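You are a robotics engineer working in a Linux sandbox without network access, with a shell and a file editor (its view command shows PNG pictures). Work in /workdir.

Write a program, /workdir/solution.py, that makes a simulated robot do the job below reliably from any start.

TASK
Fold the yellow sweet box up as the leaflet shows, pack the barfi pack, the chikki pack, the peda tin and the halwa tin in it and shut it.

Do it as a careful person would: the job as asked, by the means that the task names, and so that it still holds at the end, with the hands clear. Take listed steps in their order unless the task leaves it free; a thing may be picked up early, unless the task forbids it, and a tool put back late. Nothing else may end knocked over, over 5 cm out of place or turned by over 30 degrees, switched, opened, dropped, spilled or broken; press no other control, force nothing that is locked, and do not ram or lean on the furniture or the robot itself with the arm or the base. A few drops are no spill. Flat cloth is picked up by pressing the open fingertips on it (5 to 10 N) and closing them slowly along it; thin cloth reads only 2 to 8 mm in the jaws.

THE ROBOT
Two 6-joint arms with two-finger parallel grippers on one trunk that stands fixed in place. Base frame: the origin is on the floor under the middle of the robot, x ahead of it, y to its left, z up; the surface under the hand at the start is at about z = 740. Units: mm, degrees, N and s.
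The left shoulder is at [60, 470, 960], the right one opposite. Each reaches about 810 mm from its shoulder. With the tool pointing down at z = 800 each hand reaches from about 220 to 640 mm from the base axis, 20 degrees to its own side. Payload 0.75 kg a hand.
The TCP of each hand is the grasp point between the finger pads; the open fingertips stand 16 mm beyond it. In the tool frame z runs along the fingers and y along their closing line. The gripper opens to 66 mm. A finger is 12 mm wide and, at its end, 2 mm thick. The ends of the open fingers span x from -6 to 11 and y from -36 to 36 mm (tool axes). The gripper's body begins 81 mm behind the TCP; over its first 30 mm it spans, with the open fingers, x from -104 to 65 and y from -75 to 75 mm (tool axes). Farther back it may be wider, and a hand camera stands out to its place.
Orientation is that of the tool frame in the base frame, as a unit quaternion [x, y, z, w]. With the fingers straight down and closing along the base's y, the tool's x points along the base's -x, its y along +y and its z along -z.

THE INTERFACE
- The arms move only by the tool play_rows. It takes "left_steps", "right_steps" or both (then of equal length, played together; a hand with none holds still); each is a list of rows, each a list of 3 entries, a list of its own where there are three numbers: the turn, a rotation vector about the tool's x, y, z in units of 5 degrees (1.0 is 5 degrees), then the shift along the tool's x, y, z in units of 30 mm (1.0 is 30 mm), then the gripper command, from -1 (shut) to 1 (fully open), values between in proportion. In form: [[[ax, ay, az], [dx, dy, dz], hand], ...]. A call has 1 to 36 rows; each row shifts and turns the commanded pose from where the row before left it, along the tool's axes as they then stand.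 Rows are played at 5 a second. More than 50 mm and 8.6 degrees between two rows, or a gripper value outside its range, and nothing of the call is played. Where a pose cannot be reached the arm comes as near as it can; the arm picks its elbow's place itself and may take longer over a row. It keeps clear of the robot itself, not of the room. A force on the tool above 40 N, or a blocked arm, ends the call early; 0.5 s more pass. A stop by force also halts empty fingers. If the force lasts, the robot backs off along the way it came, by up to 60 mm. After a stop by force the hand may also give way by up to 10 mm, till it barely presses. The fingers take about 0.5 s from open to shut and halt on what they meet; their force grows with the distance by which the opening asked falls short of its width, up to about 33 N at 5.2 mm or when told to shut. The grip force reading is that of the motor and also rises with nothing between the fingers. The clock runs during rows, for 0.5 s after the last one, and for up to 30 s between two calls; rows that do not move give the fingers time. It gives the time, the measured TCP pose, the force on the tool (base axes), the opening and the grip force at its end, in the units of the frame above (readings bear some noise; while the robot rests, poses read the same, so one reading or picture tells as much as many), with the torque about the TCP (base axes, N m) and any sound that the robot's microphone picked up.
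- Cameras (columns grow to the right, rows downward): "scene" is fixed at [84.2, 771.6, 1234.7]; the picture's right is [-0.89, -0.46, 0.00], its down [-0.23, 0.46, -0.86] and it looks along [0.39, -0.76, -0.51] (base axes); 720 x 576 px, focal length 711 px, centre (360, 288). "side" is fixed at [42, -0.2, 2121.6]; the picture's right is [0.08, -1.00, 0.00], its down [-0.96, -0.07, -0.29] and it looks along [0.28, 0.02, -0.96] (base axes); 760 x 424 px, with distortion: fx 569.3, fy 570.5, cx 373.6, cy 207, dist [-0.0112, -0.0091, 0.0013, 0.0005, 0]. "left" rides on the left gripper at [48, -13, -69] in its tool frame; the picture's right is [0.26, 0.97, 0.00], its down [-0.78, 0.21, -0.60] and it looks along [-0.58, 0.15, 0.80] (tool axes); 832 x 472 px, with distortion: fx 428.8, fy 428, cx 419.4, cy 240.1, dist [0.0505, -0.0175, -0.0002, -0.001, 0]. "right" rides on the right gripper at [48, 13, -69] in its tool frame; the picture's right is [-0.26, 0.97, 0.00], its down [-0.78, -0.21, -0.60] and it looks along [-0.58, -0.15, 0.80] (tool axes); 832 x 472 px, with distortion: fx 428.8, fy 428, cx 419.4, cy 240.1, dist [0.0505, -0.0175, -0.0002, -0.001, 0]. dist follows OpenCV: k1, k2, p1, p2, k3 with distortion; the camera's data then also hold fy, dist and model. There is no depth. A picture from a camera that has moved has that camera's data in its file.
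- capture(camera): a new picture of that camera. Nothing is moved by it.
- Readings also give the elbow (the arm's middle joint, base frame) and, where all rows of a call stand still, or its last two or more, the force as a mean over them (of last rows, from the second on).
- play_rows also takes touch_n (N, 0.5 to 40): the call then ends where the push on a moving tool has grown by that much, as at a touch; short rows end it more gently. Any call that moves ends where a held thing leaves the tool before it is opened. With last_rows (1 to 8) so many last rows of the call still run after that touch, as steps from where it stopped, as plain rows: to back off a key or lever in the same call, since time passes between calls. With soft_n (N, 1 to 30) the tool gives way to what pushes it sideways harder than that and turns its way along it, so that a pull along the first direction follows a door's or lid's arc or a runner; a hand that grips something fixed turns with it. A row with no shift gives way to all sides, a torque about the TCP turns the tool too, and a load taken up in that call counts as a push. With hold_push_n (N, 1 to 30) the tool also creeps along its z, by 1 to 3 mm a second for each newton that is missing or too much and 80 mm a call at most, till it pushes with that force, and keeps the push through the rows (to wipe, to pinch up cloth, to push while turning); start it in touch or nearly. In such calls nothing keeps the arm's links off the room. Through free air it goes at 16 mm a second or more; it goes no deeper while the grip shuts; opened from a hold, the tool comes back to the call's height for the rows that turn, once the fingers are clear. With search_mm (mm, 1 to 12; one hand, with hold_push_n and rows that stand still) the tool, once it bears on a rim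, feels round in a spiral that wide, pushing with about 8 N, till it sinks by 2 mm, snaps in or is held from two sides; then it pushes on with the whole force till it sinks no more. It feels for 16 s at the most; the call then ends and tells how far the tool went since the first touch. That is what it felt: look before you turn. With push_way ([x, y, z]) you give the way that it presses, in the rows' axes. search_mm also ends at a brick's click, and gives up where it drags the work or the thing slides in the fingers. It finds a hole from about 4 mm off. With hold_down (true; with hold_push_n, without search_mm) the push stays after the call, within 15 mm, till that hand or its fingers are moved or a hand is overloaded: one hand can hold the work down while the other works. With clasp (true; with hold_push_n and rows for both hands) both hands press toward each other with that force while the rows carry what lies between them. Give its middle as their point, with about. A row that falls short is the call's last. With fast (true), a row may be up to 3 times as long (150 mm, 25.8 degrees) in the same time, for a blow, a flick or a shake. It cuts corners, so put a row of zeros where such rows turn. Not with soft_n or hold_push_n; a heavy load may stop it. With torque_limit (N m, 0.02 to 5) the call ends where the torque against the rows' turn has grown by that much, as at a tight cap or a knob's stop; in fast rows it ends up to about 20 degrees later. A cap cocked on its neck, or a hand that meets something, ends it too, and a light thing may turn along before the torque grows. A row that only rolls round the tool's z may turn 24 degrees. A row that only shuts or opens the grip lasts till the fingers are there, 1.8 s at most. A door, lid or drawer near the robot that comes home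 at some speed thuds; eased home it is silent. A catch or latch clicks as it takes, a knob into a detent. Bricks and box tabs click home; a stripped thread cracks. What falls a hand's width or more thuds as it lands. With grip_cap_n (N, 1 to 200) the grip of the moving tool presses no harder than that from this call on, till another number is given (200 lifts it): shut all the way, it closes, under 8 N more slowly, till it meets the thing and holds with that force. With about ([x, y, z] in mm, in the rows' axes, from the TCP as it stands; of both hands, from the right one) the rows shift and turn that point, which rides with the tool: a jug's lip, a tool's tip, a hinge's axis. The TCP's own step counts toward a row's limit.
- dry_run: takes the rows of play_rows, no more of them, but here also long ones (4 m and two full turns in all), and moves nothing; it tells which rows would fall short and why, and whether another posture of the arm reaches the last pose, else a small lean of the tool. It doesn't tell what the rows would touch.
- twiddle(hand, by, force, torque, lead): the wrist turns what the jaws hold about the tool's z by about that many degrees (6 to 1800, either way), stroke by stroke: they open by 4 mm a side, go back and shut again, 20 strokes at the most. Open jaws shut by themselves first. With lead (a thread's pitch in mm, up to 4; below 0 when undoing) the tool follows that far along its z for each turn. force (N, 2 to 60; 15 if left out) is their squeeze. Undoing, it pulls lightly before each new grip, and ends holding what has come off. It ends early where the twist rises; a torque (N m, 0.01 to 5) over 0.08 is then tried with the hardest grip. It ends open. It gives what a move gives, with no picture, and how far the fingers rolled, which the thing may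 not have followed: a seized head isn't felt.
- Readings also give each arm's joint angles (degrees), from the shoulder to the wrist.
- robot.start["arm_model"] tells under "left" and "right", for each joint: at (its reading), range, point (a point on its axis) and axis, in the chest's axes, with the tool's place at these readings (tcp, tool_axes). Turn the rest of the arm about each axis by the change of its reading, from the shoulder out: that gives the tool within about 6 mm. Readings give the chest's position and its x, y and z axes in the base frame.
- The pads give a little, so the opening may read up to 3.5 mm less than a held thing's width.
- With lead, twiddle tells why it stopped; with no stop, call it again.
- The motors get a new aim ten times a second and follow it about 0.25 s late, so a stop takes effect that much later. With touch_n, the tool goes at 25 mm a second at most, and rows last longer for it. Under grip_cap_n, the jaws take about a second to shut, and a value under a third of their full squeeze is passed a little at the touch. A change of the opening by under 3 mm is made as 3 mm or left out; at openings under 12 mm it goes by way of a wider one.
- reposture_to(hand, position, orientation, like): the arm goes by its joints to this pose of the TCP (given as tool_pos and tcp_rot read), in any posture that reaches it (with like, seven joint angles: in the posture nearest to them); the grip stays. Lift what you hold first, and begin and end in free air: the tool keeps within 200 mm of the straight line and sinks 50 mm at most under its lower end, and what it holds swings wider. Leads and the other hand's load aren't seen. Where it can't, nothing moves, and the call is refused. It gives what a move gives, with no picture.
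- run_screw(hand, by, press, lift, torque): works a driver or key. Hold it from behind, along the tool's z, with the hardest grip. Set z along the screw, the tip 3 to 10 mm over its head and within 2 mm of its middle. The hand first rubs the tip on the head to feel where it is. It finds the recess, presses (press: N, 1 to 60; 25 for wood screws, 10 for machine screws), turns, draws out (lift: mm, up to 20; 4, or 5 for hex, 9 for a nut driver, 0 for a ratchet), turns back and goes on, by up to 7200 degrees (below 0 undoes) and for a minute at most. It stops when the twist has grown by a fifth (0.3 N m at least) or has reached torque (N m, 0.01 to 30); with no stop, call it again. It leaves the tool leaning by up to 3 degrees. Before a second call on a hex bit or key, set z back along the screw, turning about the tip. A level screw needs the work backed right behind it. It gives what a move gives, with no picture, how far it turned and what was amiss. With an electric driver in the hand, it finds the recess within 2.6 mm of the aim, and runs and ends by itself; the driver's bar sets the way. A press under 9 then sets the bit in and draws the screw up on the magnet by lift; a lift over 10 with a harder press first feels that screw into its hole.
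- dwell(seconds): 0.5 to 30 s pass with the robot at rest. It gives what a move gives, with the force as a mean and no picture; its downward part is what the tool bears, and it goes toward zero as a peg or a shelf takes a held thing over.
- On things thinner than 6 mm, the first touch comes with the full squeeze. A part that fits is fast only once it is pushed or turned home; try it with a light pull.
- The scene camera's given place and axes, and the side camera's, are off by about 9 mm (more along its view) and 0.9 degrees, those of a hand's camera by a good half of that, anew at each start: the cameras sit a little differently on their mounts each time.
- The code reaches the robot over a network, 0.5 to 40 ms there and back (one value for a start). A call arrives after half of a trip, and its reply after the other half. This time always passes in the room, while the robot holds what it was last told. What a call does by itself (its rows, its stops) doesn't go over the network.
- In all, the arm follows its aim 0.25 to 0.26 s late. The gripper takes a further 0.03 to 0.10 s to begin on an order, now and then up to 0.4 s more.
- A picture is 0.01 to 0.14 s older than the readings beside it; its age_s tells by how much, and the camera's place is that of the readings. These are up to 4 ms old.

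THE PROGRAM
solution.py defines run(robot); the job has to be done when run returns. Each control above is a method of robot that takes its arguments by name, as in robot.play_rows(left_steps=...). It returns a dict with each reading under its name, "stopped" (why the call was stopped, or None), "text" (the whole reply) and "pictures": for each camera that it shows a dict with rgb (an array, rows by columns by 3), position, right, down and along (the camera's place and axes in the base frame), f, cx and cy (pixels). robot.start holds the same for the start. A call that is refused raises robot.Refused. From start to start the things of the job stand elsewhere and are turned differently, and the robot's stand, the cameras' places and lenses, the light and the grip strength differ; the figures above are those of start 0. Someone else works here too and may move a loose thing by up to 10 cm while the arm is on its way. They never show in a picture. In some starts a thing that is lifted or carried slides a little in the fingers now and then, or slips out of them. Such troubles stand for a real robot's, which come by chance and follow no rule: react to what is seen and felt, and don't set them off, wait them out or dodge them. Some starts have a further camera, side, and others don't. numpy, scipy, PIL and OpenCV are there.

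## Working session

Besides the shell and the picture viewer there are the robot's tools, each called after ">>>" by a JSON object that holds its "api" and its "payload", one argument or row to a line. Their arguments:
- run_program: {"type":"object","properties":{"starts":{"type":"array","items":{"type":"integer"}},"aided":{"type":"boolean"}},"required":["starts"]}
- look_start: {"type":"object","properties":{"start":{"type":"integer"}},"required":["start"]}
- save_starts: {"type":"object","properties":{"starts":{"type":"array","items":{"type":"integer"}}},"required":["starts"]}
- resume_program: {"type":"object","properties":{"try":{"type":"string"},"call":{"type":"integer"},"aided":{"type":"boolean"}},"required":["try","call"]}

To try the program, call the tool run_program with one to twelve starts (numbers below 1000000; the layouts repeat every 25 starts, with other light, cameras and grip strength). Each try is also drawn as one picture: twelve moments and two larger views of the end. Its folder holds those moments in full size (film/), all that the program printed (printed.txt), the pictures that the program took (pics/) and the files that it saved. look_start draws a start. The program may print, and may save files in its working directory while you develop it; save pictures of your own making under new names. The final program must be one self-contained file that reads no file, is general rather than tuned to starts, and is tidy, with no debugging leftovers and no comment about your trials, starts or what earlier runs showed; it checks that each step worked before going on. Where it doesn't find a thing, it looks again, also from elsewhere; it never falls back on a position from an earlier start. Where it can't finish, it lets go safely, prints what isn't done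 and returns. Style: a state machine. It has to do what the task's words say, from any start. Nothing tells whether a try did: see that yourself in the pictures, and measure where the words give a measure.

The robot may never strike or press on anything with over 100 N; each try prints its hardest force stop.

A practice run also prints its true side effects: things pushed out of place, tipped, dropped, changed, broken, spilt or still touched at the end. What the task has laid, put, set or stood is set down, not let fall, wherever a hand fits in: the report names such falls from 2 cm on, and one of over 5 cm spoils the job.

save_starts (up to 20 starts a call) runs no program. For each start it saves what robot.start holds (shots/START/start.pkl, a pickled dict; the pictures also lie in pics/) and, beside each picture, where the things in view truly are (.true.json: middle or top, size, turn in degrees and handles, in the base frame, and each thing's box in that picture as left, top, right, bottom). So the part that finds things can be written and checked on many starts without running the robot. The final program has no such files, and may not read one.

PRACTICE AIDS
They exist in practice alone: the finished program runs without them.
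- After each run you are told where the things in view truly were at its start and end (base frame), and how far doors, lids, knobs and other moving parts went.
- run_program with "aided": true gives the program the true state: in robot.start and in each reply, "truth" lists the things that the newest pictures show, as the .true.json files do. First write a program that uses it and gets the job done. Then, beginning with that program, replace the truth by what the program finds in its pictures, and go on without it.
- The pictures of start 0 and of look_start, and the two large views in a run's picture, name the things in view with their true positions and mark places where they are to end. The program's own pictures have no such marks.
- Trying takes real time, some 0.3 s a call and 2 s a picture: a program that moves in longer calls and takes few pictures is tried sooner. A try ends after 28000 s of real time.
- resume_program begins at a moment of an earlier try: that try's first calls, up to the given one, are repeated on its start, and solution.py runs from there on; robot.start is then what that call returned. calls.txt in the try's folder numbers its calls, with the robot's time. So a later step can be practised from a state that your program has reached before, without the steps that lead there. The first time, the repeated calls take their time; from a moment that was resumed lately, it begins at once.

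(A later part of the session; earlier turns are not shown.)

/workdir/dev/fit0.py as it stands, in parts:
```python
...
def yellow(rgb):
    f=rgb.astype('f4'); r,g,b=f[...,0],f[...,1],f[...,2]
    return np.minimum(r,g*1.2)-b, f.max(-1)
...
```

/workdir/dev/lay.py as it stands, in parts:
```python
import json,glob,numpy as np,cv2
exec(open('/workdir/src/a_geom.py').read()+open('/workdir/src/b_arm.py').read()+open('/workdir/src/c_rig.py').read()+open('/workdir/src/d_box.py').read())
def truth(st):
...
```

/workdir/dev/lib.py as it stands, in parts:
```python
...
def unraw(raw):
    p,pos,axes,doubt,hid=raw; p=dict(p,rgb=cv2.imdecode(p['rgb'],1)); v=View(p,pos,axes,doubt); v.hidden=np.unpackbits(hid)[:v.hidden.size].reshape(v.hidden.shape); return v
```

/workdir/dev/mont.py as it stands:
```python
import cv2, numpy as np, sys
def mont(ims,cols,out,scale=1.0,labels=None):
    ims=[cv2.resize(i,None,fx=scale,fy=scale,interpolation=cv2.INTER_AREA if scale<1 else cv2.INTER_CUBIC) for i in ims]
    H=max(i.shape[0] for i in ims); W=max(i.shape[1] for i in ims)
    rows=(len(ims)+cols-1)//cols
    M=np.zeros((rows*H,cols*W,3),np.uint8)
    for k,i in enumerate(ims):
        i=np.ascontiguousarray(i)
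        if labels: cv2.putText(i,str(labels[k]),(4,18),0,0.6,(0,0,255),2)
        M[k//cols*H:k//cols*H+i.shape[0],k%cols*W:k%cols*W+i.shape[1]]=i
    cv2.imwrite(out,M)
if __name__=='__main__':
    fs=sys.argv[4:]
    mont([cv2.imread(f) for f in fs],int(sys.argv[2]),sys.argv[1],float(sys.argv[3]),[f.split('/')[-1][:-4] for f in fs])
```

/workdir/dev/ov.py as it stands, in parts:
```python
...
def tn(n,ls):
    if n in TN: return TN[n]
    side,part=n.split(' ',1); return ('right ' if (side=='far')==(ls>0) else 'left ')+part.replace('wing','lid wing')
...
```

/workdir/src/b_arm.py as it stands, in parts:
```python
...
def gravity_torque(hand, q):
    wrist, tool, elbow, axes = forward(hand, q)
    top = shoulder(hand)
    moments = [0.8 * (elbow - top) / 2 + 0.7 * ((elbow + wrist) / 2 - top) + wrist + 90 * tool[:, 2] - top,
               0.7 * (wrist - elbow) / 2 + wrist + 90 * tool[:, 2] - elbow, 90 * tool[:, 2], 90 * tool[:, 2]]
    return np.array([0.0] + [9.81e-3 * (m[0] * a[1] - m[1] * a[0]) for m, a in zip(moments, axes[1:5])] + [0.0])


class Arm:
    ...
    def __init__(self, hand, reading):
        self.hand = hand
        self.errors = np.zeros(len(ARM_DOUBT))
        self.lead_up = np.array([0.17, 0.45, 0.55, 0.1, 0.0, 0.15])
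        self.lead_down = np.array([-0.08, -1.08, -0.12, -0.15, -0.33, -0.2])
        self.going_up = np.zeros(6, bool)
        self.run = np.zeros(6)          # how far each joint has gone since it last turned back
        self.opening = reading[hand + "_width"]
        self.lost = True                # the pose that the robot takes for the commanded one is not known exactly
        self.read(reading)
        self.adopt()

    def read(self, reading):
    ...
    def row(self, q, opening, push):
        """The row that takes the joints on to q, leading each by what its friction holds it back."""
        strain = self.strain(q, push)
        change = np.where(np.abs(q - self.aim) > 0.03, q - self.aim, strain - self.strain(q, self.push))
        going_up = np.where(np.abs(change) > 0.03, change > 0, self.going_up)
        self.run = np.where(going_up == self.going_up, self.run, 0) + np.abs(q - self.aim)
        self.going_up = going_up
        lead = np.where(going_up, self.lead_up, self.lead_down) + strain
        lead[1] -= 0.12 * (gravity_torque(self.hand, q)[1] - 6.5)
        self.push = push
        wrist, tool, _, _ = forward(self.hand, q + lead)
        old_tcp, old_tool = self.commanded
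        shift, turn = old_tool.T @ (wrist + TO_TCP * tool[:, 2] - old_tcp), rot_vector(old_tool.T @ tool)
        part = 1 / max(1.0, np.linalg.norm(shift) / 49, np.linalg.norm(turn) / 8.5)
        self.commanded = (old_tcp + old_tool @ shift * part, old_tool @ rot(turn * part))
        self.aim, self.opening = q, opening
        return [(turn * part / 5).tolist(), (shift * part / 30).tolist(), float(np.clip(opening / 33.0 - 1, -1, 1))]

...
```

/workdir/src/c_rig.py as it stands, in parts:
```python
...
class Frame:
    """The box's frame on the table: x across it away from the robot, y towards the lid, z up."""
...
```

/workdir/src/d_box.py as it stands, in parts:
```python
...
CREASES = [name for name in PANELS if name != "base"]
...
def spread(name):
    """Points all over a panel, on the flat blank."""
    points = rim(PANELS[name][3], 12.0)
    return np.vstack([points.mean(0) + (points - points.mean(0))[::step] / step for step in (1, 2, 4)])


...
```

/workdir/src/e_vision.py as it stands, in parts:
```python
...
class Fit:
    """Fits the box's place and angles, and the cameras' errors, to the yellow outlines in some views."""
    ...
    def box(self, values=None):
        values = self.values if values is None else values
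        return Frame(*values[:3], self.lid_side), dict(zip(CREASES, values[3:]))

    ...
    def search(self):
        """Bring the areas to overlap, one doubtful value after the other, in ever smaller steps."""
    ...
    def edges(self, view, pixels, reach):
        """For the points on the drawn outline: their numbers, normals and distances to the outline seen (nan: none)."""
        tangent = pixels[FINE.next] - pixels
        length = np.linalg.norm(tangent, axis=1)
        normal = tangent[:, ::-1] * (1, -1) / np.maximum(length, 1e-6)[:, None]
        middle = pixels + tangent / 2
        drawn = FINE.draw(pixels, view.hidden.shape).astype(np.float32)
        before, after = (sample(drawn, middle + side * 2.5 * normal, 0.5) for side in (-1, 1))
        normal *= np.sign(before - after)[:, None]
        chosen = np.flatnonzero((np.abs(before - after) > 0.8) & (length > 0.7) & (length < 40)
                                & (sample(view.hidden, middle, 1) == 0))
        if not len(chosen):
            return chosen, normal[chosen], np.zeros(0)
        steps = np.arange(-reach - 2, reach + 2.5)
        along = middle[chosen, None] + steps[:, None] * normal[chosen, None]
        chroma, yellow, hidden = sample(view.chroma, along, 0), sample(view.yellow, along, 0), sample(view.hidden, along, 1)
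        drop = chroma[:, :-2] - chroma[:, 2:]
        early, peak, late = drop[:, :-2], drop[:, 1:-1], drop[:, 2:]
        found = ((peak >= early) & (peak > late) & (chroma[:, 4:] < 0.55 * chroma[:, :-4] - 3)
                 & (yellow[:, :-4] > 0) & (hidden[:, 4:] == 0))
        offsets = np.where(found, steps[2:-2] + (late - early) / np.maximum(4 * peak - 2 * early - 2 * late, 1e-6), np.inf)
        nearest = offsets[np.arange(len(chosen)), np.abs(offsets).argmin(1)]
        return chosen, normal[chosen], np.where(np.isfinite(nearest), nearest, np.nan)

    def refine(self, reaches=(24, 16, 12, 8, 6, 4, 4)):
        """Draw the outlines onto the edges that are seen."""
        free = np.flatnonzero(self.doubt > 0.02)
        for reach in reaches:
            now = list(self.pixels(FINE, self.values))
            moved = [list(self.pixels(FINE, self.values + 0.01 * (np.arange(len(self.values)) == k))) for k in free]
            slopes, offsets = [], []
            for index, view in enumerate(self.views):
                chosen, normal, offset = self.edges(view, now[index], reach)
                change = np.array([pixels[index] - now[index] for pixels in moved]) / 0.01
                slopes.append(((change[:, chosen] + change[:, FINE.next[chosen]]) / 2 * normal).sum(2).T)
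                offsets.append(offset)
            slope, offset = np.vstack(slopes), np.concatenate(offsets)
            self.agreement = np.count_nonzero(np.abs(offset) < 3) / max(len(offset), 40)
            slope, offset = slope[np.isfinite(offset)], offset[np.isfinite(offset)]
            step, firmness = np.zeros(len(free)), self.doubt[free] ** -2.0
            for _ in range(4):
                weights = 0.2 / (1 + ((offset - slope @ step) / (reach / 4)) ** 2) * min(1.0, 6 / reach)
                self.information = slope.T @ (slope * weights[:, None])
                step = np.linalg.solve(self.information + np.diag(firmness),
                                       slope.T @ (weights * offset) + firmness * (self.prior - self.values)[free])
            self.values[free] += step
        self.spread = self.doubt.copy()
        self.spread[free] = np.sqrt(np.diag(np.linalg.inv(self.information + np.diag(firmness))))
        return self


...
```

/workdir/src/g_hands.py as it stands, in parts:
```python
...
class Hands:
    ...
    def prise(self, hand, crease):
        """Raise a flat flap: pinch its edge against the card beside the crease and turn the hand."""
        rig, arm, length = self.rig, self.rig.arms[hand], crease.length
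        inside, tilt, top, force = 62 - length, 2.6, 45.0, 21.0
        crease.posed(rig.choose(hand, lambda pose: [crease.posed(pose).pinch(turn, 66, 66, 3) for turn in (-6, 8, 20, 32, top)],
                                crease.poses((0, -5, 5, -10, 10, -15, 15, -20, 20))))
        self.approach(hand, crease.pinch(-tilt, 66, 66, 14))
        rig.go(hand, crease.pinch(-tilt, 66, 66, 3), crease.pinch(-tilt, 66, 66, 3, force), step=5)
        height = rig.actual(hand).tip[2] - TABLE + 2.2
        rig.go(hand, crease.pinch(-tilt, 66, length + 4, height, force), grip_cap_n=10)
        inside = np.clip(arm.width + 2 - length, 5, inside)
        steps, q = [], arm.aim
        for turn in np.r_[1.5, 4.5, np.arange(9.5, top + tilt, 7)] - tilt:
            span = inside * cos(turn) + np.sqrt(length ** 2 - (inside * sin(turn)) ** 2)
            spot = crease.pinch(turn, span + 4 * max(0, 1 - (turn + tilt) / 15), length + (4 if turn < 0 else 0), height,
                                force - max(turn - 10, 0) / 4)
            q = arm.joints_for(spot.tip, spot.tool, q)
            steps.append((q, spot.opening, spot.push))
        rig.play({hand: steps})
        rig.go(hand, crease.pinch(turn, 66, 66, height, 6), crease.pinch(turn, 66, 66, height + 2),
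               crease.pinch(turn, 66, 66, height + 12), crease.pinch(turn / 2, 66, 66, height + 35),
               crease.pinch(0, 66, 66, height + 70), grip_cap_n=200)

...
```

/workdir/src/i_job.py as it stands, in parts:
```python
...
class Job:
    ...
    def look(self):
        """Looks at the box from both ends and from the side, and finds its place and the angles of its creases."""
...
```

```bash
cd /workdir; cat src/h_porter.py src/i_job.py
```

```text
class Porter:
    """Takes the sweets from place to place."""

    def __init__(self, hands, sweets, leaflet):
        self.hands, self.rig, self.sweets, self.leaflet = hands, hands.rig, sweets, leaflet

    def obstacles(self, sweet):
        """Points of all that stands up from the table, but for that sweet."""
        box = self.hands.surface()
        return np.vstack([box[box[:, 2] > TABLE + 6], self.leaflet, [0, 0, 0]] + [each.surface() for each in self.sweets if each is not sweet])

    @staticmethod
    def grasp(sweet, pose, place, yaw, floor=0.0):
        tool = rot_z(yaw) @ attitude(*pose)
        return Spot(np.r_[place, TABLE + floor + sweet.height / 2] + (sweet.height / 2 - 6) * tool[:, 2], tool, sweet.width)

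    def plan(self, sweet, goals, leans, floor):
        """The hand's spots for taking the sweet and for leaving it at one of the goals (place and heading); or None."""
        obstacles = self.obstacles(sweet)

        def ends(choice):
            pose, yaw, goal = choice
            return self.grasp(sweet, pose, sweet.place, yaw), self.grasp(sweet, pose, *goal, floor)

        def spots(choice):
            start, end = ends(choice)
            yield from (start.but(UP * lift, 66) for lift in (0, 40, 90))
            yield from (end.but(opening=0), end.but(UP * 70))
            yield from self.route(sweet, start, end, obstacles)

        yaws = range(0, 360, 30) if sweet.round else (sweet.yaw, sweet.yaw + 180)
        choices = [((along, across, facing), yaw, (place, yaw if turned is None else turned)) for along, across in leans
                   for place, turned in goals for yaw in sorted(yaws, key=lambda yaw: abs(wrap(yaw - (turned or 0))))
                   for facing in (180, 0)]
        choice = self.rig.choose(hand_for(sweet.place), spots, choices, [obstacles], 0.0, 4.9)
        return choice and (*ends(choice), choice[2][0], choice[2][1] - choice[1])

    @staticmethod
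    def route(sweet, start, end, obstacles):
        """Spots along which the held sweet goes from above its start to above its end, no higher than it must."""
        count = start.rows_to(end, 25.0) + 1
        spots, lifts = [start.towards(end, part) for part in np.linspace(0, 1, count)], []
        for spot in spots:
            away = np.linalg.norm(obstacles[:, :2] - spot.tip[:2], axis=1)
            lift = np.max(obstacles[away < sweet.radius + 12, 2] - TABLE + 12, initial=18)
            while spot.but(lift * UP).distance(np.vstack([obstacles[away < 200], [0, 0, 0]])) < 10:
                lift += 10
            lifts.append(lift)
        return [spot.but(max(lifts[max(k - 1, 0):k + 2]) * UP) for k, spot in enumerate(spots)]

    def carry(self, sweet, plan):
        """Picks the sweet up and sets it down as planned."""
        rig, hand, (start, end, place, turn) = self.rig, hand_for(sweet.place), plan
        self.hands.approach(hand, start.but(opening=66))
        if rig.actual(hand).tip[2] > start.tip[2] + 7:
            raise Stopped("the fingers came down on something")
        rig.go(hand, start.but(opening=0), start.but(opening=0), grip_cap_n=12)
        if not self.holds(hand, sweet):
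            raise Stopped("the fingers missed the " + sweet.name)
        end = end.but(UP * (rig.actual(hand).tip[2] - start.tip[2]))
        sweet.held_by = hand
        rig.go(hand, *[spot.but(opening=0) for spot in self.route(sweet, start, end, self.obstacles(sweet))], step=26, free=True)
        if not self.holds(hand, sweet):
            raise Stopped("the " + sweet.name + " slipped out")
        sweet.place, sweet.yaw = place, sweet.yaw + turn
        rig.go(hand, end.but(14 * UP, 0), step=12, free=True)
        rig.go(hand, end.but(opening=0), end.but(opening=0, push=-2.5 * UP), step=4)
        self.release(sweet, end)

    def holds(self, hand, sweet):
        return sweet.width - 9 < self.rig.arms[hand].width < sweet.width + 9

    def release(self, sweet, spot):
        hand, sweet.held_by = sweet.held_by, None
        opened = spot.but(opening=self.rig.arms[hand].width + 8)
        self.rig.go(hand, opened, opened, opened.but(UP * (TABLE + 75 - spot.tip[2])), step=10, grip_cap_n=200)

    def set_down(self, sweet):
        """After a stop: lowers the sweet where it is, if it is still in the fingers, until it rests on something."""
        rig, hand = self.rig, sweet.held_by
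        spot = rig.actual(hand).but(opening=0)
        sweet.place = spot.tip[:2]
        while self.holds(hand, sweet) and rig.actual(hand).tip[2] < spot.tip[2] + 4 and spot.tip[2] > TABLE + 3:
            spot = spot.but(-UP * min(8.0, spot.tip[2] - TABLE - 2))
            rig.go(hand, spot, step=4)
        self.release(sweet, rig.actual(hand))

    def draw_in(self, sweet):
        """Slides a sweet that is too far off for a grasp towards the shoulder, with the shut fingers on its top."""
        rig, hand = self.rig, hand_for(sweet.place)
        top = np.r_[sweet.place, TABLE + sweet.height]
        way = (shoulder(hand) - top) * (1, 1, 0)
        way /= np.linalg.norm(way)
        bearing = np.degrees(np.arctan2(way[1], way[0]))

        def spot(pose, drawn, lift, push=(0, 0, 0)):
            return Spot(top + drawn * way + lift * UP, rot_z(bearing) @ attitude(*pose), 0, push)

        pose = rig.choose(hand, lambda pose: [spot(pose, 0, 0), spot(pose, 0, 65), spot(pose, 90, 0)],
                          [(lean, 0, facing) for lean in (20, 30, 40, 50) for facing in (0, 90, 270)], [self.obstacles(sweet)])
        self.hands.approach(hand, spot(pose, 0, 10))
        rig.go(hand, spot(pose, 0, 0), spot(pose, 0, 0, -4 * UP), spot(pose, 90, 0, -4 * UP), spot(pose, 90, 15), step=6)
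        sweet.place = sweet.place + 90 * way[:2]


def hand_for(place):
    return "left" if place[1] > 0 else "right"


# ---------------------------------------------------------------- the job

MIDDLE = np.array([400.0, 0.0, TABLE])
FOR_WALLS, FOR_LID, FOR_PACKING = (400, -25), (400, -60), (370, 15)     # where the box is worked on: x, and y towards the lid
SIDES = {"near": -1, "far": 1}
BERTHS = ((35, -16, 0), (-36, -17, 0), (30, 37, 90), (-30, 37, 90))     # x, y and heading of each sweet in the box


class Job:
    """The states of the job. Each one does one thing, looks at what came of it and returns the state to go on with."""

    def __init__(self, robot):
        self.rig = Rig(robot)
        self.eyes = Eyes(self.rig)
        self.sweets = list_sweets()
        self.hands = self.porter = None
        self.state = self.find_blank
        self.tries, self.doubts, self.fold_to = Counter(), {}, {}

    def work(self):
        stopped = False
        while self.state:
            try:
                if stopped:
                    self.recover()
                    stopped = False
                self.state = self.state()
            except Stopped:
                stopped = True

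    def attempt(self, what, limit):
        self.tries[what] += 1
        if self.tries[what] > limit:
            raise Trouble("could not " + what)

    def recover(self):
        self.attempt("move the arms freely", 40)
        self.let_go()
        if self.porter:
            self.look()

    def let_go(self):
        for sweet in self.sweets:
            if sweet.held_by:
                self.porter.set_down(sweet)
        if self.hands:
            self.hands.let_go(HANDS)

    def stand_aside(self, hands):
        self.rig.rise(hands, 190)
        self.rig.travel({hand: Spot((380, -370 * SIGN[hand], TABLE + 230), DOWN, 66) for hand in hands})

    # ------------------------------------------------------------ looking

    def expect(self, name, angle, doubt):
        """Notes what the next move should make of a crease, and returns its angle so far."""
        before, self.hands.angles[name], self.doubts[name] = self.hands.angles[name], angle, doubt
        return before

    def look(self):
        """Looks at the box from both ends and from the side, and finds its place and the angles of its creases."""
        hands, eyes = self.hands, self.eyes
        lengthwise = hands.frame.local(hands.surface())[:, 1]
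        targets = {hands.front: min(lengthwise.min() + 130, 20), hands.back: max(lengthwise.max() - 130, -20)}
        self.rig.rise(HANDS, hands.headroom() + 15)
        self.rig.travel({hand: eyes.spot(hand, hands.frame.place((0, y, 20)), -90 * SIGN[hand], 38, 340) for hand, y in targets.items()})
        fit = self.fit([eyes.take(name) for name in (*HANDS, "scene")])
        if fit.agreement < 0.6:
            self.attempt("make out the box", 6)
            self.stand_aside(HANDS)
            fit = max(fit, self.fit([eyes.take(name) for name in (*HANDS, "scene")]), key=lambda fit: fit.agreement)
        hands.frame, hands.angles = fit.box()
        self.doubts = {}

    def fit(self, views):
        fits = []
        for frame_doubt, least in (((8, 8, 4), 2.0), ((45, 45, 15), 2.0), ((20, 20, 8), 20.0)):
            frame = max(fits, key=lambda fit: fit.agreement).box()[0] if fits else self.hands.frame
            fits.append(Fit(views, frame, self.hands.angles, frame_doubt, {name: self.doubts.get(name, least) for name in CREASES}))
            fits[-1].search()
            if fits[-1].refine().agreement > 0.85:
                break
        return max(fits, key=lambda fit: fit.agreement)

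    def in_box(self, place):
        return bool(np.all(np.abs(self.hands.frame.local(np.r_[place, 0])[:2]) < (68, 56))) and self.hands.angles["front"] > 60

    def peer(self, sweet, place, distance):
        """What a hand's camera finds of the sweet when it looks at that place."""
        hand, inside = hand_for(sweet.place if sweet.place is not None and abs(place[1]) < 130 else place), self.in_box(place)
        target = np.r_[place, TABLE + 12]
        away = shoulder(hand) - target
        bearing = np.degrees(np.arctan2(away[1], away[0]))
        sights = [(bearing + turn, slope, distance + more) for slope in ((12, 20) if inside else (35, 20, 50))
                  for more in (0, 60) for turn in (0, 30, -30, 60, -60, 90, -90, 120, -120)]
        sight = self.rig.choose(hand, lambda sight: [self.eyes.spot(hand, target, *sight)], sights,
                                [self.porter.obstacles(None), self.rig.aimed(other(hand)).points()])
        self.hands.approach(hand, self.eyes.spot(hand, target, *sight))
        return sweet.finds(self.eyes.take(hand), CARD * inside)

    def likely_places(self, sweet):
        if sweet.place is not None:
            yield sweet.place, 200
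        self.stand_aside(HANDS)
        for miss, pose in sweet.finds(self.eyes.take("scene"))[:2]:
            if miss < 12:
                yield pose[:2], 200
        yield self.hands.frame.origin[:2], 260
        for y, x in itertools.product((380, -380, 150, -150), (340, 560)):
            yield np.array([x, y], float), 330

    def locate(self, sweet):
        """Finds the sweet from close by: where it was, else where the fixed camera shows it, else anywhere on the table."""
        for place, distance in self.likely_places(sweet):
            for _ in range(3):
                finds = self.peer(sweet, place, distance)
                if not finds or finds[0][0] > 9:
                    break
                miss, pose = finds[0]
                if miss < (6 if self.in_box(place) else 3) and np.linalg.norm(pose[:2] - place) < 30:
                    sweet.place, sweet.yaw, sweet.packed = pose[:2], pose[2], self.in_box(pose[:2])
                    return
                place, distance = pose[:2], 200
        raise Trouble("could not find the " + sweet.name)

    # ------------------------------------------------------------ keeping the place of work in order

    def station(self, place):
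        return Frame(place[0], place[1] * self.hands.frame.lid_side, 0.0, self.hands.frame.lid_side)

    def in_the_way(self, sweet, place):
        """Whether a sweet at that place would be met by the box, or by the fingers that work along its edges."""
        hands, walls = self.hands, self.station(FOR_WALLS)
        zones = [(surface(self.station(FOR_PACKING), {"front": 90, "top": 90, "inner": 90}), 22)]
        if hands.angles["front"] < 60:
            zones += [(surface(walls, {}), 38)] + [(surface(hands.frame.towards(walls, part), {}), 4) for part in np.linspace(0.1, 0.9, 9)]
        return any(np.linalg.norm(points[:, :2] - place, axis=1).min() < sweet.radius + margin for points, margin in zones)

    def put_by(self, sweet):
        """Takes the sweet to a free place beside the work that is easy to reach."""
        side = np.sign(sweet.place[1])
        places = [np.array([x, side * y]) for x in range(350, 560, 25) for y in range(290, 420, 20)]
        places = [place for place in places if not self.in_the_way(sweet, place) and not self.in_the_way(sweet, place - (0, 10 * side))
                  and all(np.linalg.norm(place - each.place) > 100 for each in self.sweets if each is not sweet)]
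        places.sort(key=lambda place: np.linalg.norm(place - sweet.place))
        leans = [(0, 0)] + [(along, across) for lean in (8, 16, 24, 32) for along in (lean, -lean) for across in (0, 6, -6)]
        plan = self.porter.plan(sweet, [(place, None) for place in places[:1]], leans, 0.0)
        if plan:
            self.porter.carry(sweet, plan)
        else:
            self.porter.draw_in(sweet)

    def settled(self, station):
        """True if the box stands at that station with no sweet in its way; else does one thing about it."""
        hands, goal = self.hands, self.station(station)
        for sweet in self.sweets:
            if not sweet.packed and self.in_the_way(sweet, sweet.place) and self.tries["clear the " + sweet.name] < 4:
                self.attempt("clear the " + sweet.name, 4)
                self.locate(sweet)
                if self.in_the_way(sweet, sweet.place):
                    self.put_by(sweet)
                    self.locate(sweet)
                self.look()
                return False
        move, slack = (hands.slide, (10, 10, 4)) if hands.angles["front"] > 80 else (hands.drag, (15, 25, 7))
        if np.all(np.abs([*(hands.frame.origin - goal.origin)[:2], hands.frame.yaw]) < slack):
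            return True
        self.attempt("bring the box to its place of work", 14)
        move(goal)
        hands.frame = goal
        self.look()
        return False

    def prised(self, hand, names, point, out, length, held_at):
        """True if these creases stand open enough for a finger to get behind the flap; else prises it up."""
        if sum(self.hands.angles[name] for name in names) > 12:
            return True
        self.attempt("prise up the " + names[0], 6)
        for name in names:
            self.expect(name, 24 / len(names), 12)
        self.hands.hold(other(hand), 0, held_at, (40, 34, 28))
        self.hands.prise(hand, Crease(self.hands.frame, point, out, length))
        self.look()
        return False

    def fold(self, hand, name, crease, rest, first_to, *how):
        """Folds a flap over so that it comes to rest at about the angle 'rest'; further than before, if it fell short."""
        self.attempt("fold the " + name, 5)
        angle = self.expect(name, rest, 30)
        to = min(self.fold_to[name] + 1.3 * (rest - angle), 172) if name in self.fold_to and angle > 45 else first_to
        self.fold_to[name] = to
        self.hands.fold(hand, crease, angle, to, *how)

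    # ------------------------------------------------------------ states

    def find_blank(self):
        self.attempt("find the flat box", 4)
        self.stand_aside(HANDS)
        views, fits = [self.eyes.take("scene", (0.01, 0.01))], []
        if self.tries["find the flat box"] > 2:
            self.rig.travel({hand: self.eyes.spot(hand, MIDDLE, -90 * SIGN[hand], 38, 420) for hand in HANDS})
            views = [self.eyes.take(hand, (8, 3)) for hand in HANDS]
        for lid_side in (1, -1):
            guesses = [Fit(views, Frame(*MIDDLE[:2], yaw, lid_side), {}, (70, 70, 25), {}) for yaw in (-60, 0, 60)]
            fits.append(min(guesses, key=Fit.search).refine())
        best = max(fits, key=lambda fit: fit.agreement)
        if best.agreement < 0.65:
            return self.find_blank
        self.hands = Hands(self.rig, best.box()[0])
        return self.calibrate

    def calibrate(self):
        """Pictures of the flat blank from many sides tell how far the arms and cameras are off their readings."""
        rig, eyes, frame, sightings = self.rig, self.eyes, self.hands.frame, []
        for hand in HANDS:
            for spot in eyes.survey(hand, frame, 14):
                rig.travel({hand: spot})
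                seen = sighting(eyes.take(hand, (15, 4)), frame)
                if seen:
                    sightings.append((hand, rig.arms[hand].q, *seen))
            self.stand_aside([hand])
        view = eyes.take("scene", (0.01, 0.01))
        check = Fit([view], frame, {}, (40, 40, 15), {})
        check.search()
        moved = np.linalg.norm(check.refine().box()[0].origin - frame.origin) > 4 and self.tries["find the flat box"] < 3
        if moved or min(sum(seen[0] == hand for seen in sightings) for hand in HANDS) < 8:
            return self.find_blank
        self.hands.frame = eyes.calibrate(sightings, frame, view)
        return self.find_sweets

    def find_sweets(self):
        view = self.eyes.take("scene")
        self.porter = Porter(self.hands, self.sweets, find_leaflet(view))
        for sweet in self.sweets:
            sweet.place = next((pose[:2] for miss, pose in sweet.finds(view) if miss < 12), None)
        for sweet in self.sweets:
            self.locate(sweet)
        self.look()
        return self.fold_sides

    def fold_sides(self):
        hands = self.hands
        if not (self.settled(FOR_WALLS) and all(self.prised(hands.front, [name + " side"], (81.6 * side, -45), (side, 0), 51, 58)
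                                                for name, side in SIDES.items())):
            return self.fold_sides
        low = {name + " side": side for name, side in SIDES.items() if hands.angles[name + " side"] < 80}
        if not low:
            return self.fold_ears
        hands.hold(hands.back, 0, 45)
        for name, side in low.items():
            self.fold(hands.front, name, Crease(hands.frame, (81.6 * side, -25), (side, 0), 51), 88, 150, (-10, -15, -20, -25), 8, 9)
        self.look()
        return self.fold_sides

    def fold_ears(self):
        for side, end in (("far", "front"), ("near", "front"), ("near", "back"), ("far", "back")):
            name = "%s %s ear" % (side, end)
            if self.hands.angles[name] < 55:
                if self.settled(FOR_WALLS):
                    self.attempt("fold the " + name, 4)
                    self.expect(name, 86, 36)
                    self.hands.fold_ear(SIDES[side], 1 if end == "back" else -1)
                    self.look()
                return self.fold_ears
        return self.roll_front

    def roll_front(self):
        hands = self.hands
        if hands.angles["front"] > 82 and hands.angles["top"] + hands.angles["inner"] > 150 and (
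                self.rig.clicks or self.tries["lock the front wall"] > 2):
            return self.fold_wings
        if self.settled(FOR_WALLS) and self.prised(hands.front, ["inner", "top"], (0, -125.5), (0, -1), 51.5, 100):
            self.attempt("lock the front wall", 4)
            for name in ("front", "top", "inner"):
                self.expect(name, 90, 30)
            self.rig.clicks = 0
            hands.roll()
            hands.seat()
            self.look()
        return self.roll_front

    def fold_wings(self):
        hands = self.hands
        low = {name + " wing": side for name, side in SIDES.items() if hands.angles[name + " wing"] < 89}
        if not low and hands.angles["flap"] > 48:
            return self.raise_lid
        if (self.settled(FOR_LID) and all(self.prised(hands.back, [name], (77.1 * side, 204), (side, 0), 42.5, 100) for name, side in low.items())
                and self.prised(hands.back, ["flap"], (0, 255.6), (0, 1), 42.2, 40)):
            hands.hold(hands.front, 0, 140, (28, 22, 34))
            for name, side in low.items():
                self.fold(hands.back, name, Crease(hands.frame, (77.1 * side, 208), (side, 0), 42.5), 95, 153, (10, 15, 20, 25), 8, 5)
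            if hands.angles["flap"] <= 48:
                self.fold(hands.back, "flap", Crease(hands.frame, (0, 255.6), (0, 1), 42.2), 58, 112, (0, -8, 8, -16, 16), 3, 4)
            self.look()
        return self.fold_wings

    def raise_lid(self):
        if self.hands.angles["back"] > 18:
            return self.pack
        if self.settled(FOR_PACKING):
            self.attempt("raise the lid", 4)
            try:
                self.hands.raise_lid()
            finally:
                self.expect("back", 30, 15)
                self.expect("lid", 2, 6)
            self.look()
        return self.raise_lid

    def pack(self):
        for sweet, (x, y, turn) in zip(self.sweets, BERTHS):
            if not sweet.packed:
                self.locate(sweet)
                if not sweet.packed:
                    self.attempt("pack the " + sweet.name, 7)
                    frame = self.hands.frame
                    plan = self.porter.plan(sweet, [(frame.place((x, y, 0))[:2], frame.yaw + turn)],
                                            [(along, 0) for along in (0, -8, 8, -16, 16, -24, 24)], CARD)
                    self.stand_aside([other(hand_for(sweet.place))])
                    if plan:
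                        self.porter.carry(sweet, plan)
                    else:
                        self.put_by(sweet)
                    self.look()
                return self.pack
        return self.shut

    def shut(self):
        angles = self.hands.angles
        if angles["back"] > 82 and angles["lid"] > 84:
            return None
        if self.settled(FOR_PACKING):
            self.attempt("shut the lid", 4)
            try:
                self.hands.shut()
            finally:
                for name in ("back", "lid", "flap"):
                    self.expect(name, 90, 30)
            self.rig.wait(5)
            self.look()
        return self.shut


def run(robot):
    job = Job(robot)
    try:
        job.work()
    except (Trouble, robot.Refused) as trouble:
        print("Stopped in the step '%s': %s." % (job.state.__name__.replace("_", " "), trouble))
        print("Not packed: %s. The box is not shut." % (", ".join(sweet.name for sweet in job.sweets if not sweet.packed) or "nothing"))
        try:
            job.let_go()
            job.stand_aside(HANDS)
        except (Stopped, robot.Refused):
            print("The hands could not be taken clear.")
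    else:
        print("The box is folded, packed and shut.")
```

```bash
cd /workdir; cat dev/x4.py dev/mk.sh dev/mock.py dev/lib.py dev/ov.py dev/lk.py
```

```text
# ================================================================ DEV ONLY
import pickle, sys, os, io, time, traceback
np.set_printoptions(precision=1, suppress=True, linewidth=220)
def mock(): return 'MOCK' in globals()
TN={'front':'front wall','top':'wall top','inner':'inner wall','back':'back wall','lid':'lid','flap':'lid flap'}
def truth_name(n,ls):
    if n in TN: return TN[n]
    side,part=n.split(' ',1); return ('right ' if (side=='far')==(ls>0) else 'left ')+part.replace('wing','lid wing')
AB=lambda n:''.join(w[0] for w in n.split()) if ' ' in n else n[:2]
class Proxy:
    def __init__(s,robot): s.r=robot; s.start=robot.start; s.Refused=robot.Refused; s.n=0; s.T={}; s.fresh=set(); s.take(robot.start); s.pics=[]
    def take(s,r):
        for t in r.get('truth',[]):
            n=t['name'].replace('yellow sweet box','').strip() or 'box'; s.T[n]=t; s.fresh.add(n)
    def __getattr__(s,name):
        def call(**k):
            r=getattr(s.r,name)(**k); s.n+=1; s.take(r)
            extra=[l for l in r.get('text','').split('\n') if l and not l.startswith(('left_','right_','time_s','chest','truth','stops so far','left joints','right joints'))] if name!='capture' else []
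            fr=[f.name for f in traceback.extract_stack()[-9:-1] if f.name not in ('play','move','go','run','work','call','note')][-3:]
            if not mock():
                if extra: print(s.n,fr[-1],'>>',' | '.join(e[:110] for e in extra))
                with open('log.txt','a') as f: f.write('%d %s %s %s\n'%(s.n,name[:4],'.'.join(fr),' '.join('%s F%s w%.0f g%.0f'%(h[0],np.round(r[h+'_wrist_force']).astype(int),r[h+'_width'],r[h+'_gripper_force']) for h in HANDS) if name!='capture' else k))
            return r
        return call
_play=Rig.play
def play(s,steps,free=False,**o):
    d=zmin=mg=xmin=lf=bx=1e9
    for i in range(max(len(p) for p in steps.values())):
        T={}
        for h,a in s.arms.items():
            q,op,_=steps[h][min(i,len(steps[h])-1)] if h in steps else (a.aim,a.opening,0)
            T[h]=Spot(*a.tip(q),op); mg=min(mg,joint_room(q))
        for h,g in (HANDS,HANDS[::-1]):
            X=T[h].points(); d=min(d,T[g].distance(X)); zmin=min(zmin,X[48:,2].min()-TABLE); xmin=min(xmin,X[:,0].min())
            if JOB.porter and len(JOB.porter.leaflet): lf=min(lf,T[h].distance(JOB.porter.leaflet))
    if d<6 or zmin<8 or mg<-4.5 or xmin<172 or lf<10: print('  !call %d hands %.0f table %.0f margin %.0f x %.0f leaflet %.0f'%(s.robot.n+1,d,zmin,mg,xmin,lf),*[f.name for f in traceback.extract_stack()[-6:-1] if f.name not in ('move','go')][-3:])
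    try: _play(s,steps,free and not mock(),**o)
    finally:
        if mock():
            for h in steps: s.arms[h].q=s.arms[h].aim.copy()
        else:
            with open('log.txt','a') as f: f.write('      '+' '.join('%s e%s'%(h[0],((s.actual(h).tip-Spot(*s.arms[h].tip(steps[h][-1][0]),0).tip)@(JOB.hands.frame.axes if JOB.hands else np.eye(3))).round(1)) for h in steps)+'\n')
Rig.play=play
def snapshot(job):
    rig=job.rig
    return dict(arms={h:dict(a.__dict__) for h,a in rig.arms.items()},clicks=rig.clicks,eyes={k:v for k,v in job.eyes.__dict__.items() if k!='rig'},
        frame=job.hands and (*job.hands.frame.origin[:2],job.hands.frame.yaw,job.hands.frame.lid_side),angles=job.hands and dict(job.hands.angles),porter=job.porter and job.porter.leaflet,
        sweets=[(w.place,w.yaw,w.packed) for w in job.sweets],tries=dict(job.tries),doubts=dict(job.doubts),fold_to=dict(job.fold_to),state=job.state.__name__,n=rig.robot.n,T=rig.robot.T)
def restore(job,d):
    for h in HANDS: job.rig.arms[h].__dict__.update(d['arms'][h])
    job.rig.clicks=d['clicks']; job.eyes.__dict__.update(d['eyes']); job.rig.robot.n=d['n']; job.rig.robot.T=dict(d['T'],**job.rig.robot.T)
    if d['frame']: job.hands=Hands(job.rig,Frame(*d['frame'])); job.hands.angles=d['angles']
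    if d['porter'] is not None: job.porter=Porter(job.hands,job.sweets,d['porter'])
    for w,x in zip(job.sweets,d['sweets']): w.place,w.yaw,w.packed=x
    job.tries=Counter(d['tries']); job.doubts=d['doubts']; job.fold_to=d['fold_to']; job.state=getattr(job,d['state'])
def true_frame(T,ls):
    b=T['box']; return Frame(b['centre'][0],b['centre'][1],b['yaw'] if ls>0 else wrap(b['yaw']+180),ls)
class Done(Exception): pass
class Dev(Job):
    shown={}
    def __setattr__(s,k,v):
        s.__dict__[k]=v
        if k=='state' and v and 'fold_to' in s.__dict__ and not mock():
            pickle.dump(snapshot(s),open('st%03d.pkl'%s.rig.robot.n,'wb'))
            if v.__name__!=s.shown.get('state'): s.shown['state']=v.__name__; print(s.rig.robot.n,'==',v.__name__,'t=%.0f'%s.rig.reply['time_s'])
        if k=='state' and v and v.__name__==globals().get('UNTIL'): raise Done
    def fit(s,views):
        h=s.hands; before=dict(frame=(*h.frame.origin[:2],h.frame.yaw,h.frame.lid_side),angles=dict(h.angles),doubts=dict(s.doubts))
        fit=Job.fit(s,views); f,a=fit.box(); R=s.rig.robot; T=R.T; out=[]
        pickle.dump(dict(before,views=[v.raw for v in views],T=T,fresh=R.fresh),open('look%03d.pkl'%R.n,'wb'))
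        for n in CREASES:
            t=T.get(truth_name(n,f.lid_side),{}).get('now') if truth_name(n,f.lid_side) in R.fresh else None
            if abs(a[n]-s.shown.get(n,0))>3 or (t is not None and abs(a[n]-t)>3 and abs(a[n]-t-s.shown.get(n+'e',0))>2):
                s.shown[n]=a[n]; out.append('%s=%.0f'%(AB(n),a[n])+('' if t is None else '(%.0f)'%t)); s.shown[n+'e']=0 if t is None else a[n]-t
        e=''
        if 'box' in T: g=true_frame(T,f.lid_side); e='e%.1f,%.1f,%.1f'%(*(f.origin-g.origin)[:2],f.yaw-g.yaw)+(' tilt%d'%T['box']['tilt'] if T['box']['tilt'] else '')
        print(R.n,'look %.2f [%.0f %.0f %.0f]'%(fit.agreement,*f.origin[:2],f.yaw),e,*out); R.fresh=set()
        if globals().get('STRICT',1) and (fit.agreement<0.5 or T.get('box',{}).get('tilt',0)>8): raise Done
        return fit
    def peer(s,sweet,place,distance):
        F=Job.peer(s,sweet,place,distance); t=s.rig.robot.T.get(sweet.name)
        pickle.dump(dict(view=LAST[0],name=sweet.name,T=s.rig.robot.T),open('peer%03d.pkl'%s.rig.robot.n,'wb'))
        print(s.rig.robot.n,'peer',sweet.name[:5],place.round(),*['%.1f:%s'%(m,x.round()) for m,x in F[:2]],*(['e',F[0][1][:2]-t['centre'][:2],'' if sweet.round else round(wrap(2*(F[0][1][2]-t['yaw']))/2),'z',t['centre'][2]-740,'t',t['tilt']] if F and t else []))
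        return F
    def find_sweets(s):
        if not mock():
            m=np.linalg.norm(s.eyes.misses,axis=1); print('calibrated',len(m),'rms %.1f max %.1f'%(np.sqrt((m**2).mean()),m.max()))
        return Job.find_sweets(s)
LAST=[None]
_view=Eyes.view
def view(s,name,picture,doubt):
    v=_view(s,name,picture,doubt); p=dict(picture,rgb=cv2.imencode('.png',picture['rgb'])[1]); v.raw=LAST[0]=(p,v.position,v.axes,doubt,np.packbits(v.hidden)); return v
Eyes.view=view
class Mocked(Job):
    def fit(s,views):
        class F:
            agreement=1
            def box(_): return s.hands.frame,s.hands.angles
        s.rig.clicks=1; return F()
    def peer(s,sweet,place,distance):
        sweet.finds=lambda *a:[(0,np.r_[sweet.place,sweet.yaw])]; return Job.peer(s,sweet,place,distance)
    def find_blank(s):
        s.stand_aside(HANDS); T=s.rig.robot.T; s.hands=Hands(s.rig,true_frame(T,1 if abs(T['box']['yaw'])<90 else -1)); s.eyes.take=lambda *a:None
        for w in s.sweets: w.place,w.yaw=np.array(T[w.name]['centre'][:2]),T[w.name]['yaw']
        for h in HANDS:
            for spot in s.eyes.survey(h,s.hands.frame,14): s.rig.travel({h:spot})
            s.stand_aside([h])
        p=s.rig.robot.start['pictures']['scene']; s.porter=Porter(s.hands,s.sweets,find_leaflet(View(p,np.array(p['position'],float),camera_axes(p),(1,1)))); s.porter.holds=lambda *a:True; s.porter.release=lambda w,spot,r=s.porter.release:(setattr(s.rig.arms[w.held_by],'width',w.width),r(w,spot))
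        for w in s.sweets: s.locate(w)
        s.look(); return s.fold_sides
    def put_by(s,w): a=w.place; Job.put_by(s,w); print('pick put_by',w.name,a,w.place)
def run(robot):
    global JOB
    if 'RESUME' in globals() and not mock(): Eyes.__init__=lambda s,rig:setattr(s,'rig',rig)
    JOB=job=(Mocked if mock() else Dev)(Proxy(robot))
    if 'RESUME' in globals() and not mock(): restore(job,pickle.load(open(RESUME,'rb')))
    if 'prepare' in globals(): prepare(job)
    try: job.work(); print('DONE',job.rig.robot.n,'t=%.0f'%job.rig.reply['time_s'],{k:v for k,v in job.tries.items() if v>1})
    except Done: print('until',job.rig.robot.n)
    except Trouble as t: print('! TROUBLE',t); job.let_go(); job.stand_aside(HANDS)
#!/bin/sh
# mk.sh "python lines to append"  -> dev build
cd /workdir && (cat src/*.py dev/x4.py; printf '%s\n' "$1") > solution.py && python3 -m py_compile solution.py
"""Offline stand-in that only follows rows; used to check reach and clearance before a real try."""
import sys, pickle, json, glob, numpy as np, os
from scipy.spatial.transform import Rotation as Rot
class Mock:
    class Refused(Exception): pass
    def __init__(s,st,G):
        s.G=G; s.start=pickle.load(open(f'/workdir/shots/{st}/start.pkl','rb')); T={}
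        for f in glob.glob(f'/workdir/shots/{st}/pics/*.true.json'):
            for t in json.load(open(f))['things']: T[t['name']]=t
        s.start['truth']=list(T.values()); s.r=dict(s.start)
        s.cmd={h:(np.array(s.r[h+'_tool_pos']),Rot.from_quat(s.r[h+'_tcp_rot']).as_matrix()) for h in('left','right')}
    def play_rows(s,left_steps=None,right_steps=None,**kw):
        s.r=dict(s.r,text='',truth=[],stopped=None)
        for h,rows in (('left',left_steps),('right',right_steps)):
            p,R=s.cmd[h]
            for a,d,g in rows or []:
                if np.linalg.norm(a)*5>8.6 and not (np.linalg.norm(a[:2])<1e-3) or np.linalg.norm(d)*30>50: print('ROW TOO LONG',h,a,d)
                p=p+R@np.array(d)*30; R=R@Rot.from_rotvec(np.radians(a)*5).as_matrix(); s.r[h+'_width']=33*(g+1)
            s.cmd[h]=p,R; q=s.G['inverse'](h,p-199.7*R[:,2],R)
            s.r[h+'_tool_pos']=p; s.r[h+'_tcp_rot']=Rot.from_matrix(R).as_quat(); s.r[h+'_joint angles']=np.insert(q,2,0)
        return s.r
    def reposture_to(s,**k): return s.r
    def dwell(s,seconds): return s.r
    def capture(s,camera): return {'truth':[],'pictures':{}}
if __name__=='__main__':
    os.chdir('/tmp'); G={}; exec(open('/workdir/solution.py').read(),G); G['MOCK']=True; G['run'](Mock(int(sys.argv[1]),G))
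import sys,glob,json,pickle,time; sys.path.insert(0,'/workdir/dev')
from mont import mont
exec(''.join(open(f).read() for f in sorted(glob.glob('/workdir/src/*.py'))))
np.set_printoptions(precision=2,suppress=True,linewidth=200)
def truth(st):
    T={}
    for f in glob.glob(f'/workdir/shots/{st}/pics/*.true.json'):
        for t in json.load(open(f))['things']: T[t['name'].replace('yellow sweet box','').strip() or 'box']=t
    return T
def tframe(T):
    b=T['box']; yaw=b['yaw']; s=1 if abs(yaw)<90 else -1
    return Frame(b['centre'][0],b['centre'][1],yaw if s>0 else wrap(yaw+180),s)
def start(st): return pickle.load(open(f'/workdir/shots/{st}/start.pkl','rb'))
def overlay(fit,k,scale=1):
    v=fit.views[k]; im=v.rgb[...,::-1].copy(); im[v.hidden>0]*=(1.6,.7,.7); im=cv2.resize(im.clip(0,255).astype('u1'),None,fx=scale,fy=scale,interpolation=cv2.INTER_CUBIC)
    px=list(fit.pixels(FINE,fit.values))[k]; S=lambda p:np.round(((p+.5)*scale-.5)*8).astype('i4')
    ch,n,o=fit.edges(v,px,4)
    for loop in FINE.loops:
        for p in px[loop]:
            if np.abs(p).max()<2000: cv2.circle(im,tuple(map(int,S(p))),2,(255,255,255),-1,shift=3)
    for c,oo in zip(ch,o):
        p=(px[c]+px[FINE.next[c]])/2; cv2.circle(im,tuple(map(int,S(p))),9,(0,255,0) if abs(oo)<1 else (255,200,0) if abs(oo)<3 else (0,0,255),-1,shift=3)
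    return im
def unraw(raw):
    p,pos,axes,doubt,hid=raw; p=dict(p,rgb=cv2.imdecode(p['rgb'],1)); v=View(p,pos,axes,doubt); v.hidden=np.unpackbits(hid)[:v.hidden.size].reshape(v.hidden.shape); return v
"""ov.py scale look.pkl...: overlays of the fit started from the true angles"""
exec(open('/workdir/dev/lib.py').read())
TN={'front':'front wall','top':'wall top','inner':'inner wall','back':'back wall','lid':'lid','flap':'lid flap'}
def tn(n,ls):
    if n in TN: return TN[n]
    side,part=n.split(' ',1); return ('right ' if (side=='far')==(ls>0) else 'left ')+part.replace('wing','lid wing')
if __name__=='__main__':
  rows=[]
  for f in sys.argv[2:]:
    d=pickle.load(open(f,'rb')); V=[unraw(r) for r in d['views']]; fr=Frame(*d['frame'])
    fit=Fit(V,fr,d['angles'],(8,8,4),{n:d['doubts'].get(n,2.0) for n in CREASES}); fit.search(); fit.refine()
    print(f,round(fit.agreement,2),{n:(round(a),d['T'].get(tn(n,fr.lid_side),{}).get('now')) for n,a in fit.box()[1].items() if n in d['doubts'] or n in('back','lid','flap')})
    rows.append(np.hstack([overlay(fit,k)[:472] for k in (0,1)]))
  s=float(sys.argv[1]); cv2.imwrite('/workdir/v/m.png',cv2.resize(np.vstack(rows),None,fx=s,fy=s,interpolation=cv2.INTER_AREA))
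"""lk.py out.png scale pkl...: montage of the pictures in look/peer pickles"""
import sys,pickle,cv2,numpy as np
rows=[]
for f in sys.argv[3:]:
    d=pickle.load(open(f,'rb')); V=d['views'] if 'views' in d else [d['view']]
    rows.append([cv2.resize(cv2.imdecode(v[0]['rgb'],1)[...,::-1],None,fx=float(sys.argv[2])*472/cv2.imdecode(v[0]['rgb'],1).shape[0],fy=float(sys.argv[2])*472/cv2.imdecode(v[0]['rgb'],1).shape[0],interpolation=cv2.INTER_AREA) for v in V])
if all(len(r)==1 for r in rows): fl=[r[0] for r in rows]; rows=[fl[i:i+3] for i in range(0,len(fl),3)]
rows=[np.hstack([x[:min(y.shape[0] for y in r)] for x in r]) for r in rows]; w=max(r.shape[1] for r in rows)
cv2.imwrite(sys.argv[1],np.vstack([np.pad(r,((0,0),(0,w-r.shape[1]),(0,0))) for r in rows]))
```

```bash
cd /workdir; python3 - <<'E'
import re
def sub(f,a,b):
    s=open(f).read(); assert s.count(a)==1,(f,a,s.count(a)); open(f,'w').write(s.replace(a,b))
sub('src/b_arm.py','[0.17, 0.45, 0.55, 0.1, 0.0, 0.15]','[0.12, -0.16, 0.18, 0.13, 0.07, 0.3]')
sub('src/b_arm.py','[-0.08, -1.08, -0.12, -0.15, -0.33, -0.2]','[-0.12, -1.58, -0.6, -0.17, -0.29, -0.3]')
sub('src/b_arm.py','''        lead[1] -= 0.12 * (gravity_torque(self.hand, q)[1] - 6.5)
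''','''        lead -= (0, 0.15, 0.1, 0.8, 0.24, 0) * (gravity_torque(self.hand, q) - (0, 6.5, 3.3, 0, 0, 0))
''')
sub('src/g_hands.py','''length + (4 if turn < 0 else 0), height,
                                force - max(turn - 10, 0) / 4)''','''length + (4 if turn < 0 else -4), height,
                                force - max(turn - 10, 0) / 7)''')
sub('src/e_vision.py','''        self.spread = self.doubt.copy()
        self.spread[free] = np.sqrt(np.diag(np.linalg.inv(self.information + np.diag(firmness))))
''','')
E
grep -n "spread" src/*.py dev/x4.py | head; ls runs | tail -8; ls runs/06[13]*/look*.pkl | wc -l
```

```text
src/b_arm.py:24:    """Points spread over the hand's outside, in tool axes."""
src/d_box.py:62:def spread(name):
src/d_box.py:68:SPREADS = {name: spread(name) for name in PANELS}
src/f_eyes.py:102:    spread = np.linalg.inv(fit.information + np.diag(view.doubt ** -2.0)) + np.diag(np.repeat([0.5, 0.1], 3) ** 2)
src/f_eyes.py:103:    return view.pose(fit.values[-6:]), np.linalg.inv(np.linalg.cholesky(spread))
060_start4
061_start1
061_start4
062_start4
063_start4
064_start4
065_start1
065_start4
35
```

```bash
cd /workdir; python3 - <<'E'
def sub(f,a,b):
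    s=open(f).read(); assert s.count(a)==1,(f,a,s.count(a)); open(f,'w').write(s.replace(a,b))
f='src/e_vision.py'
sub(f,'''        """For the points on the drawn outline: their numbers, normals and distances to the outline seen (nan: none)."""''',
'''        """For the points on the drawn outline: their numbers, their normals, their distances to the outline seen (nan: none),
        and whether the picture bears them out."""''')
sub(f,"return chosen, normal[chosen], np.zeros(0)","return chosen, normal[chosen], np.zeros(0), np.zeros(0, bool)")
sub(f,"        return chosen, normal[chosen], np.where(np.isfinite(nearest), nearest, np.nan)",
"""        borne_out = (np.abs(nearest) < 3) | (yellow[:, reach - 3] > yellow[:, reach + 6])
        return chosen, normal[chosen], np.where(np.isfinite(nearest), nearest, np.nan), borne_out""")
sub(f,"slopes, offsets = [], []","slopes, offsets, agreeing = [], [], 0")
sub(f,"chosen, normal, offset = self.edges(view, now[index], reach)","chosen, normal, offset, borne_out = self.edges(view, now[index], reach)\n                agreeing += np.count_nonzero(borne_out)")
sub(f,"np.count_nonzero(np.abs(offset) < 3) / max(len(offset), 40)","agreeing / max(len(offset), 40)")
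sub('dev/lib.py',"ch,n,o=fit.edges(v,px,4)","ch,n,o,bo=fit.edges(v,px,4)")
sub('dev/lib.py',"for c,oo in zip(ch,o):","for c,oo,b in zip(ch,o,bo):")
sub('dev/lib.py',"(255,200,0) if abs(oo)<3 else","(255,200,0) if b else")
E
cat > dev/ag.py <<'E'
"""ag.py look.pkl...: agreement of the three fits and errors"""
exec(open('/workdir/dev/ov.py').read().split("if __name__")[0])
for f in sys.argv[1:]:
    d=pickle.load(open(f,'rb')); V=[unraw(r) for r in d['views']]; fr=Frame(*d['frame']); out=[]
    for fd,least in (((8,8,4),2.0),((20,20,8),20.0)):
        fit=Fit(V,fr,d['angles'],fd,{n:d['doubts'].get(n,least) for n in CREASES}); fit.search(); fit.refine()
        e={n[:9]:round(a-d['T'][tn(n,fr.lid_side)]['now']) for n,a in fit.box()[1].items() if tn(n,fr.lid_side) in d['fresh'] and abs(a-d['T'][tn(n,fr.lid_side)]['now'])>5 and 'ear' not in n}
        out.append('%.2f %s'%(fit.agreement,' '.join('%s%+d'%x for x in e.items())))
    print(f[5:],' | '.join(out))
E
python3 dev/ag.py $(ls runs/061_start4/look*.pkl runs/063_start4/look*.pkl | awk 'NR%2==0')
```

```text
061_start4/look108.pkl 0.94  | 0.93 
061_start4/look133.pkl 0.02 back-28 | 0.31 front+8 top+14 inner+6 back-31 far side+104
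061_start4/look147.pkl 0.06 front-8 top-20 inner-22 back+50 far side+59 | 0.17 top-17 inner-19 back+54 far side+67
063_start4/look132.pkl 0.91  | 0.91 
063_start4/look164.pkl 0.92  | 0.90 inner-5
063_start4/look201.pkl 0.91 inner-5 | 0.91 inner-7
063_start4/look227.pkl 0.90 inner-5 | 0.89 inner-6
063_start4/look255.pkl 0.91 top+6 inner-9 | 0.92 top+7 inner-9
063_start4/look283.pkl 0.94 top+24 inner-21 | 0.95 top+24 inner-20
063_start4/look315.pkl 0.99 top+14 inner-12 | 0.99 top+14 inner-12
063_start4/look343.pkl 0.98  | 0.98 
063_start4/look371.pkl 0.99 inner+6 | 0.99 inner+6
063_start4/look412.pkl 0.98  | 0.99 
063_start4/look444.pkl 0.98  | 0.99 
063_start4/look487.pkl 0.98  | 0.99 
```

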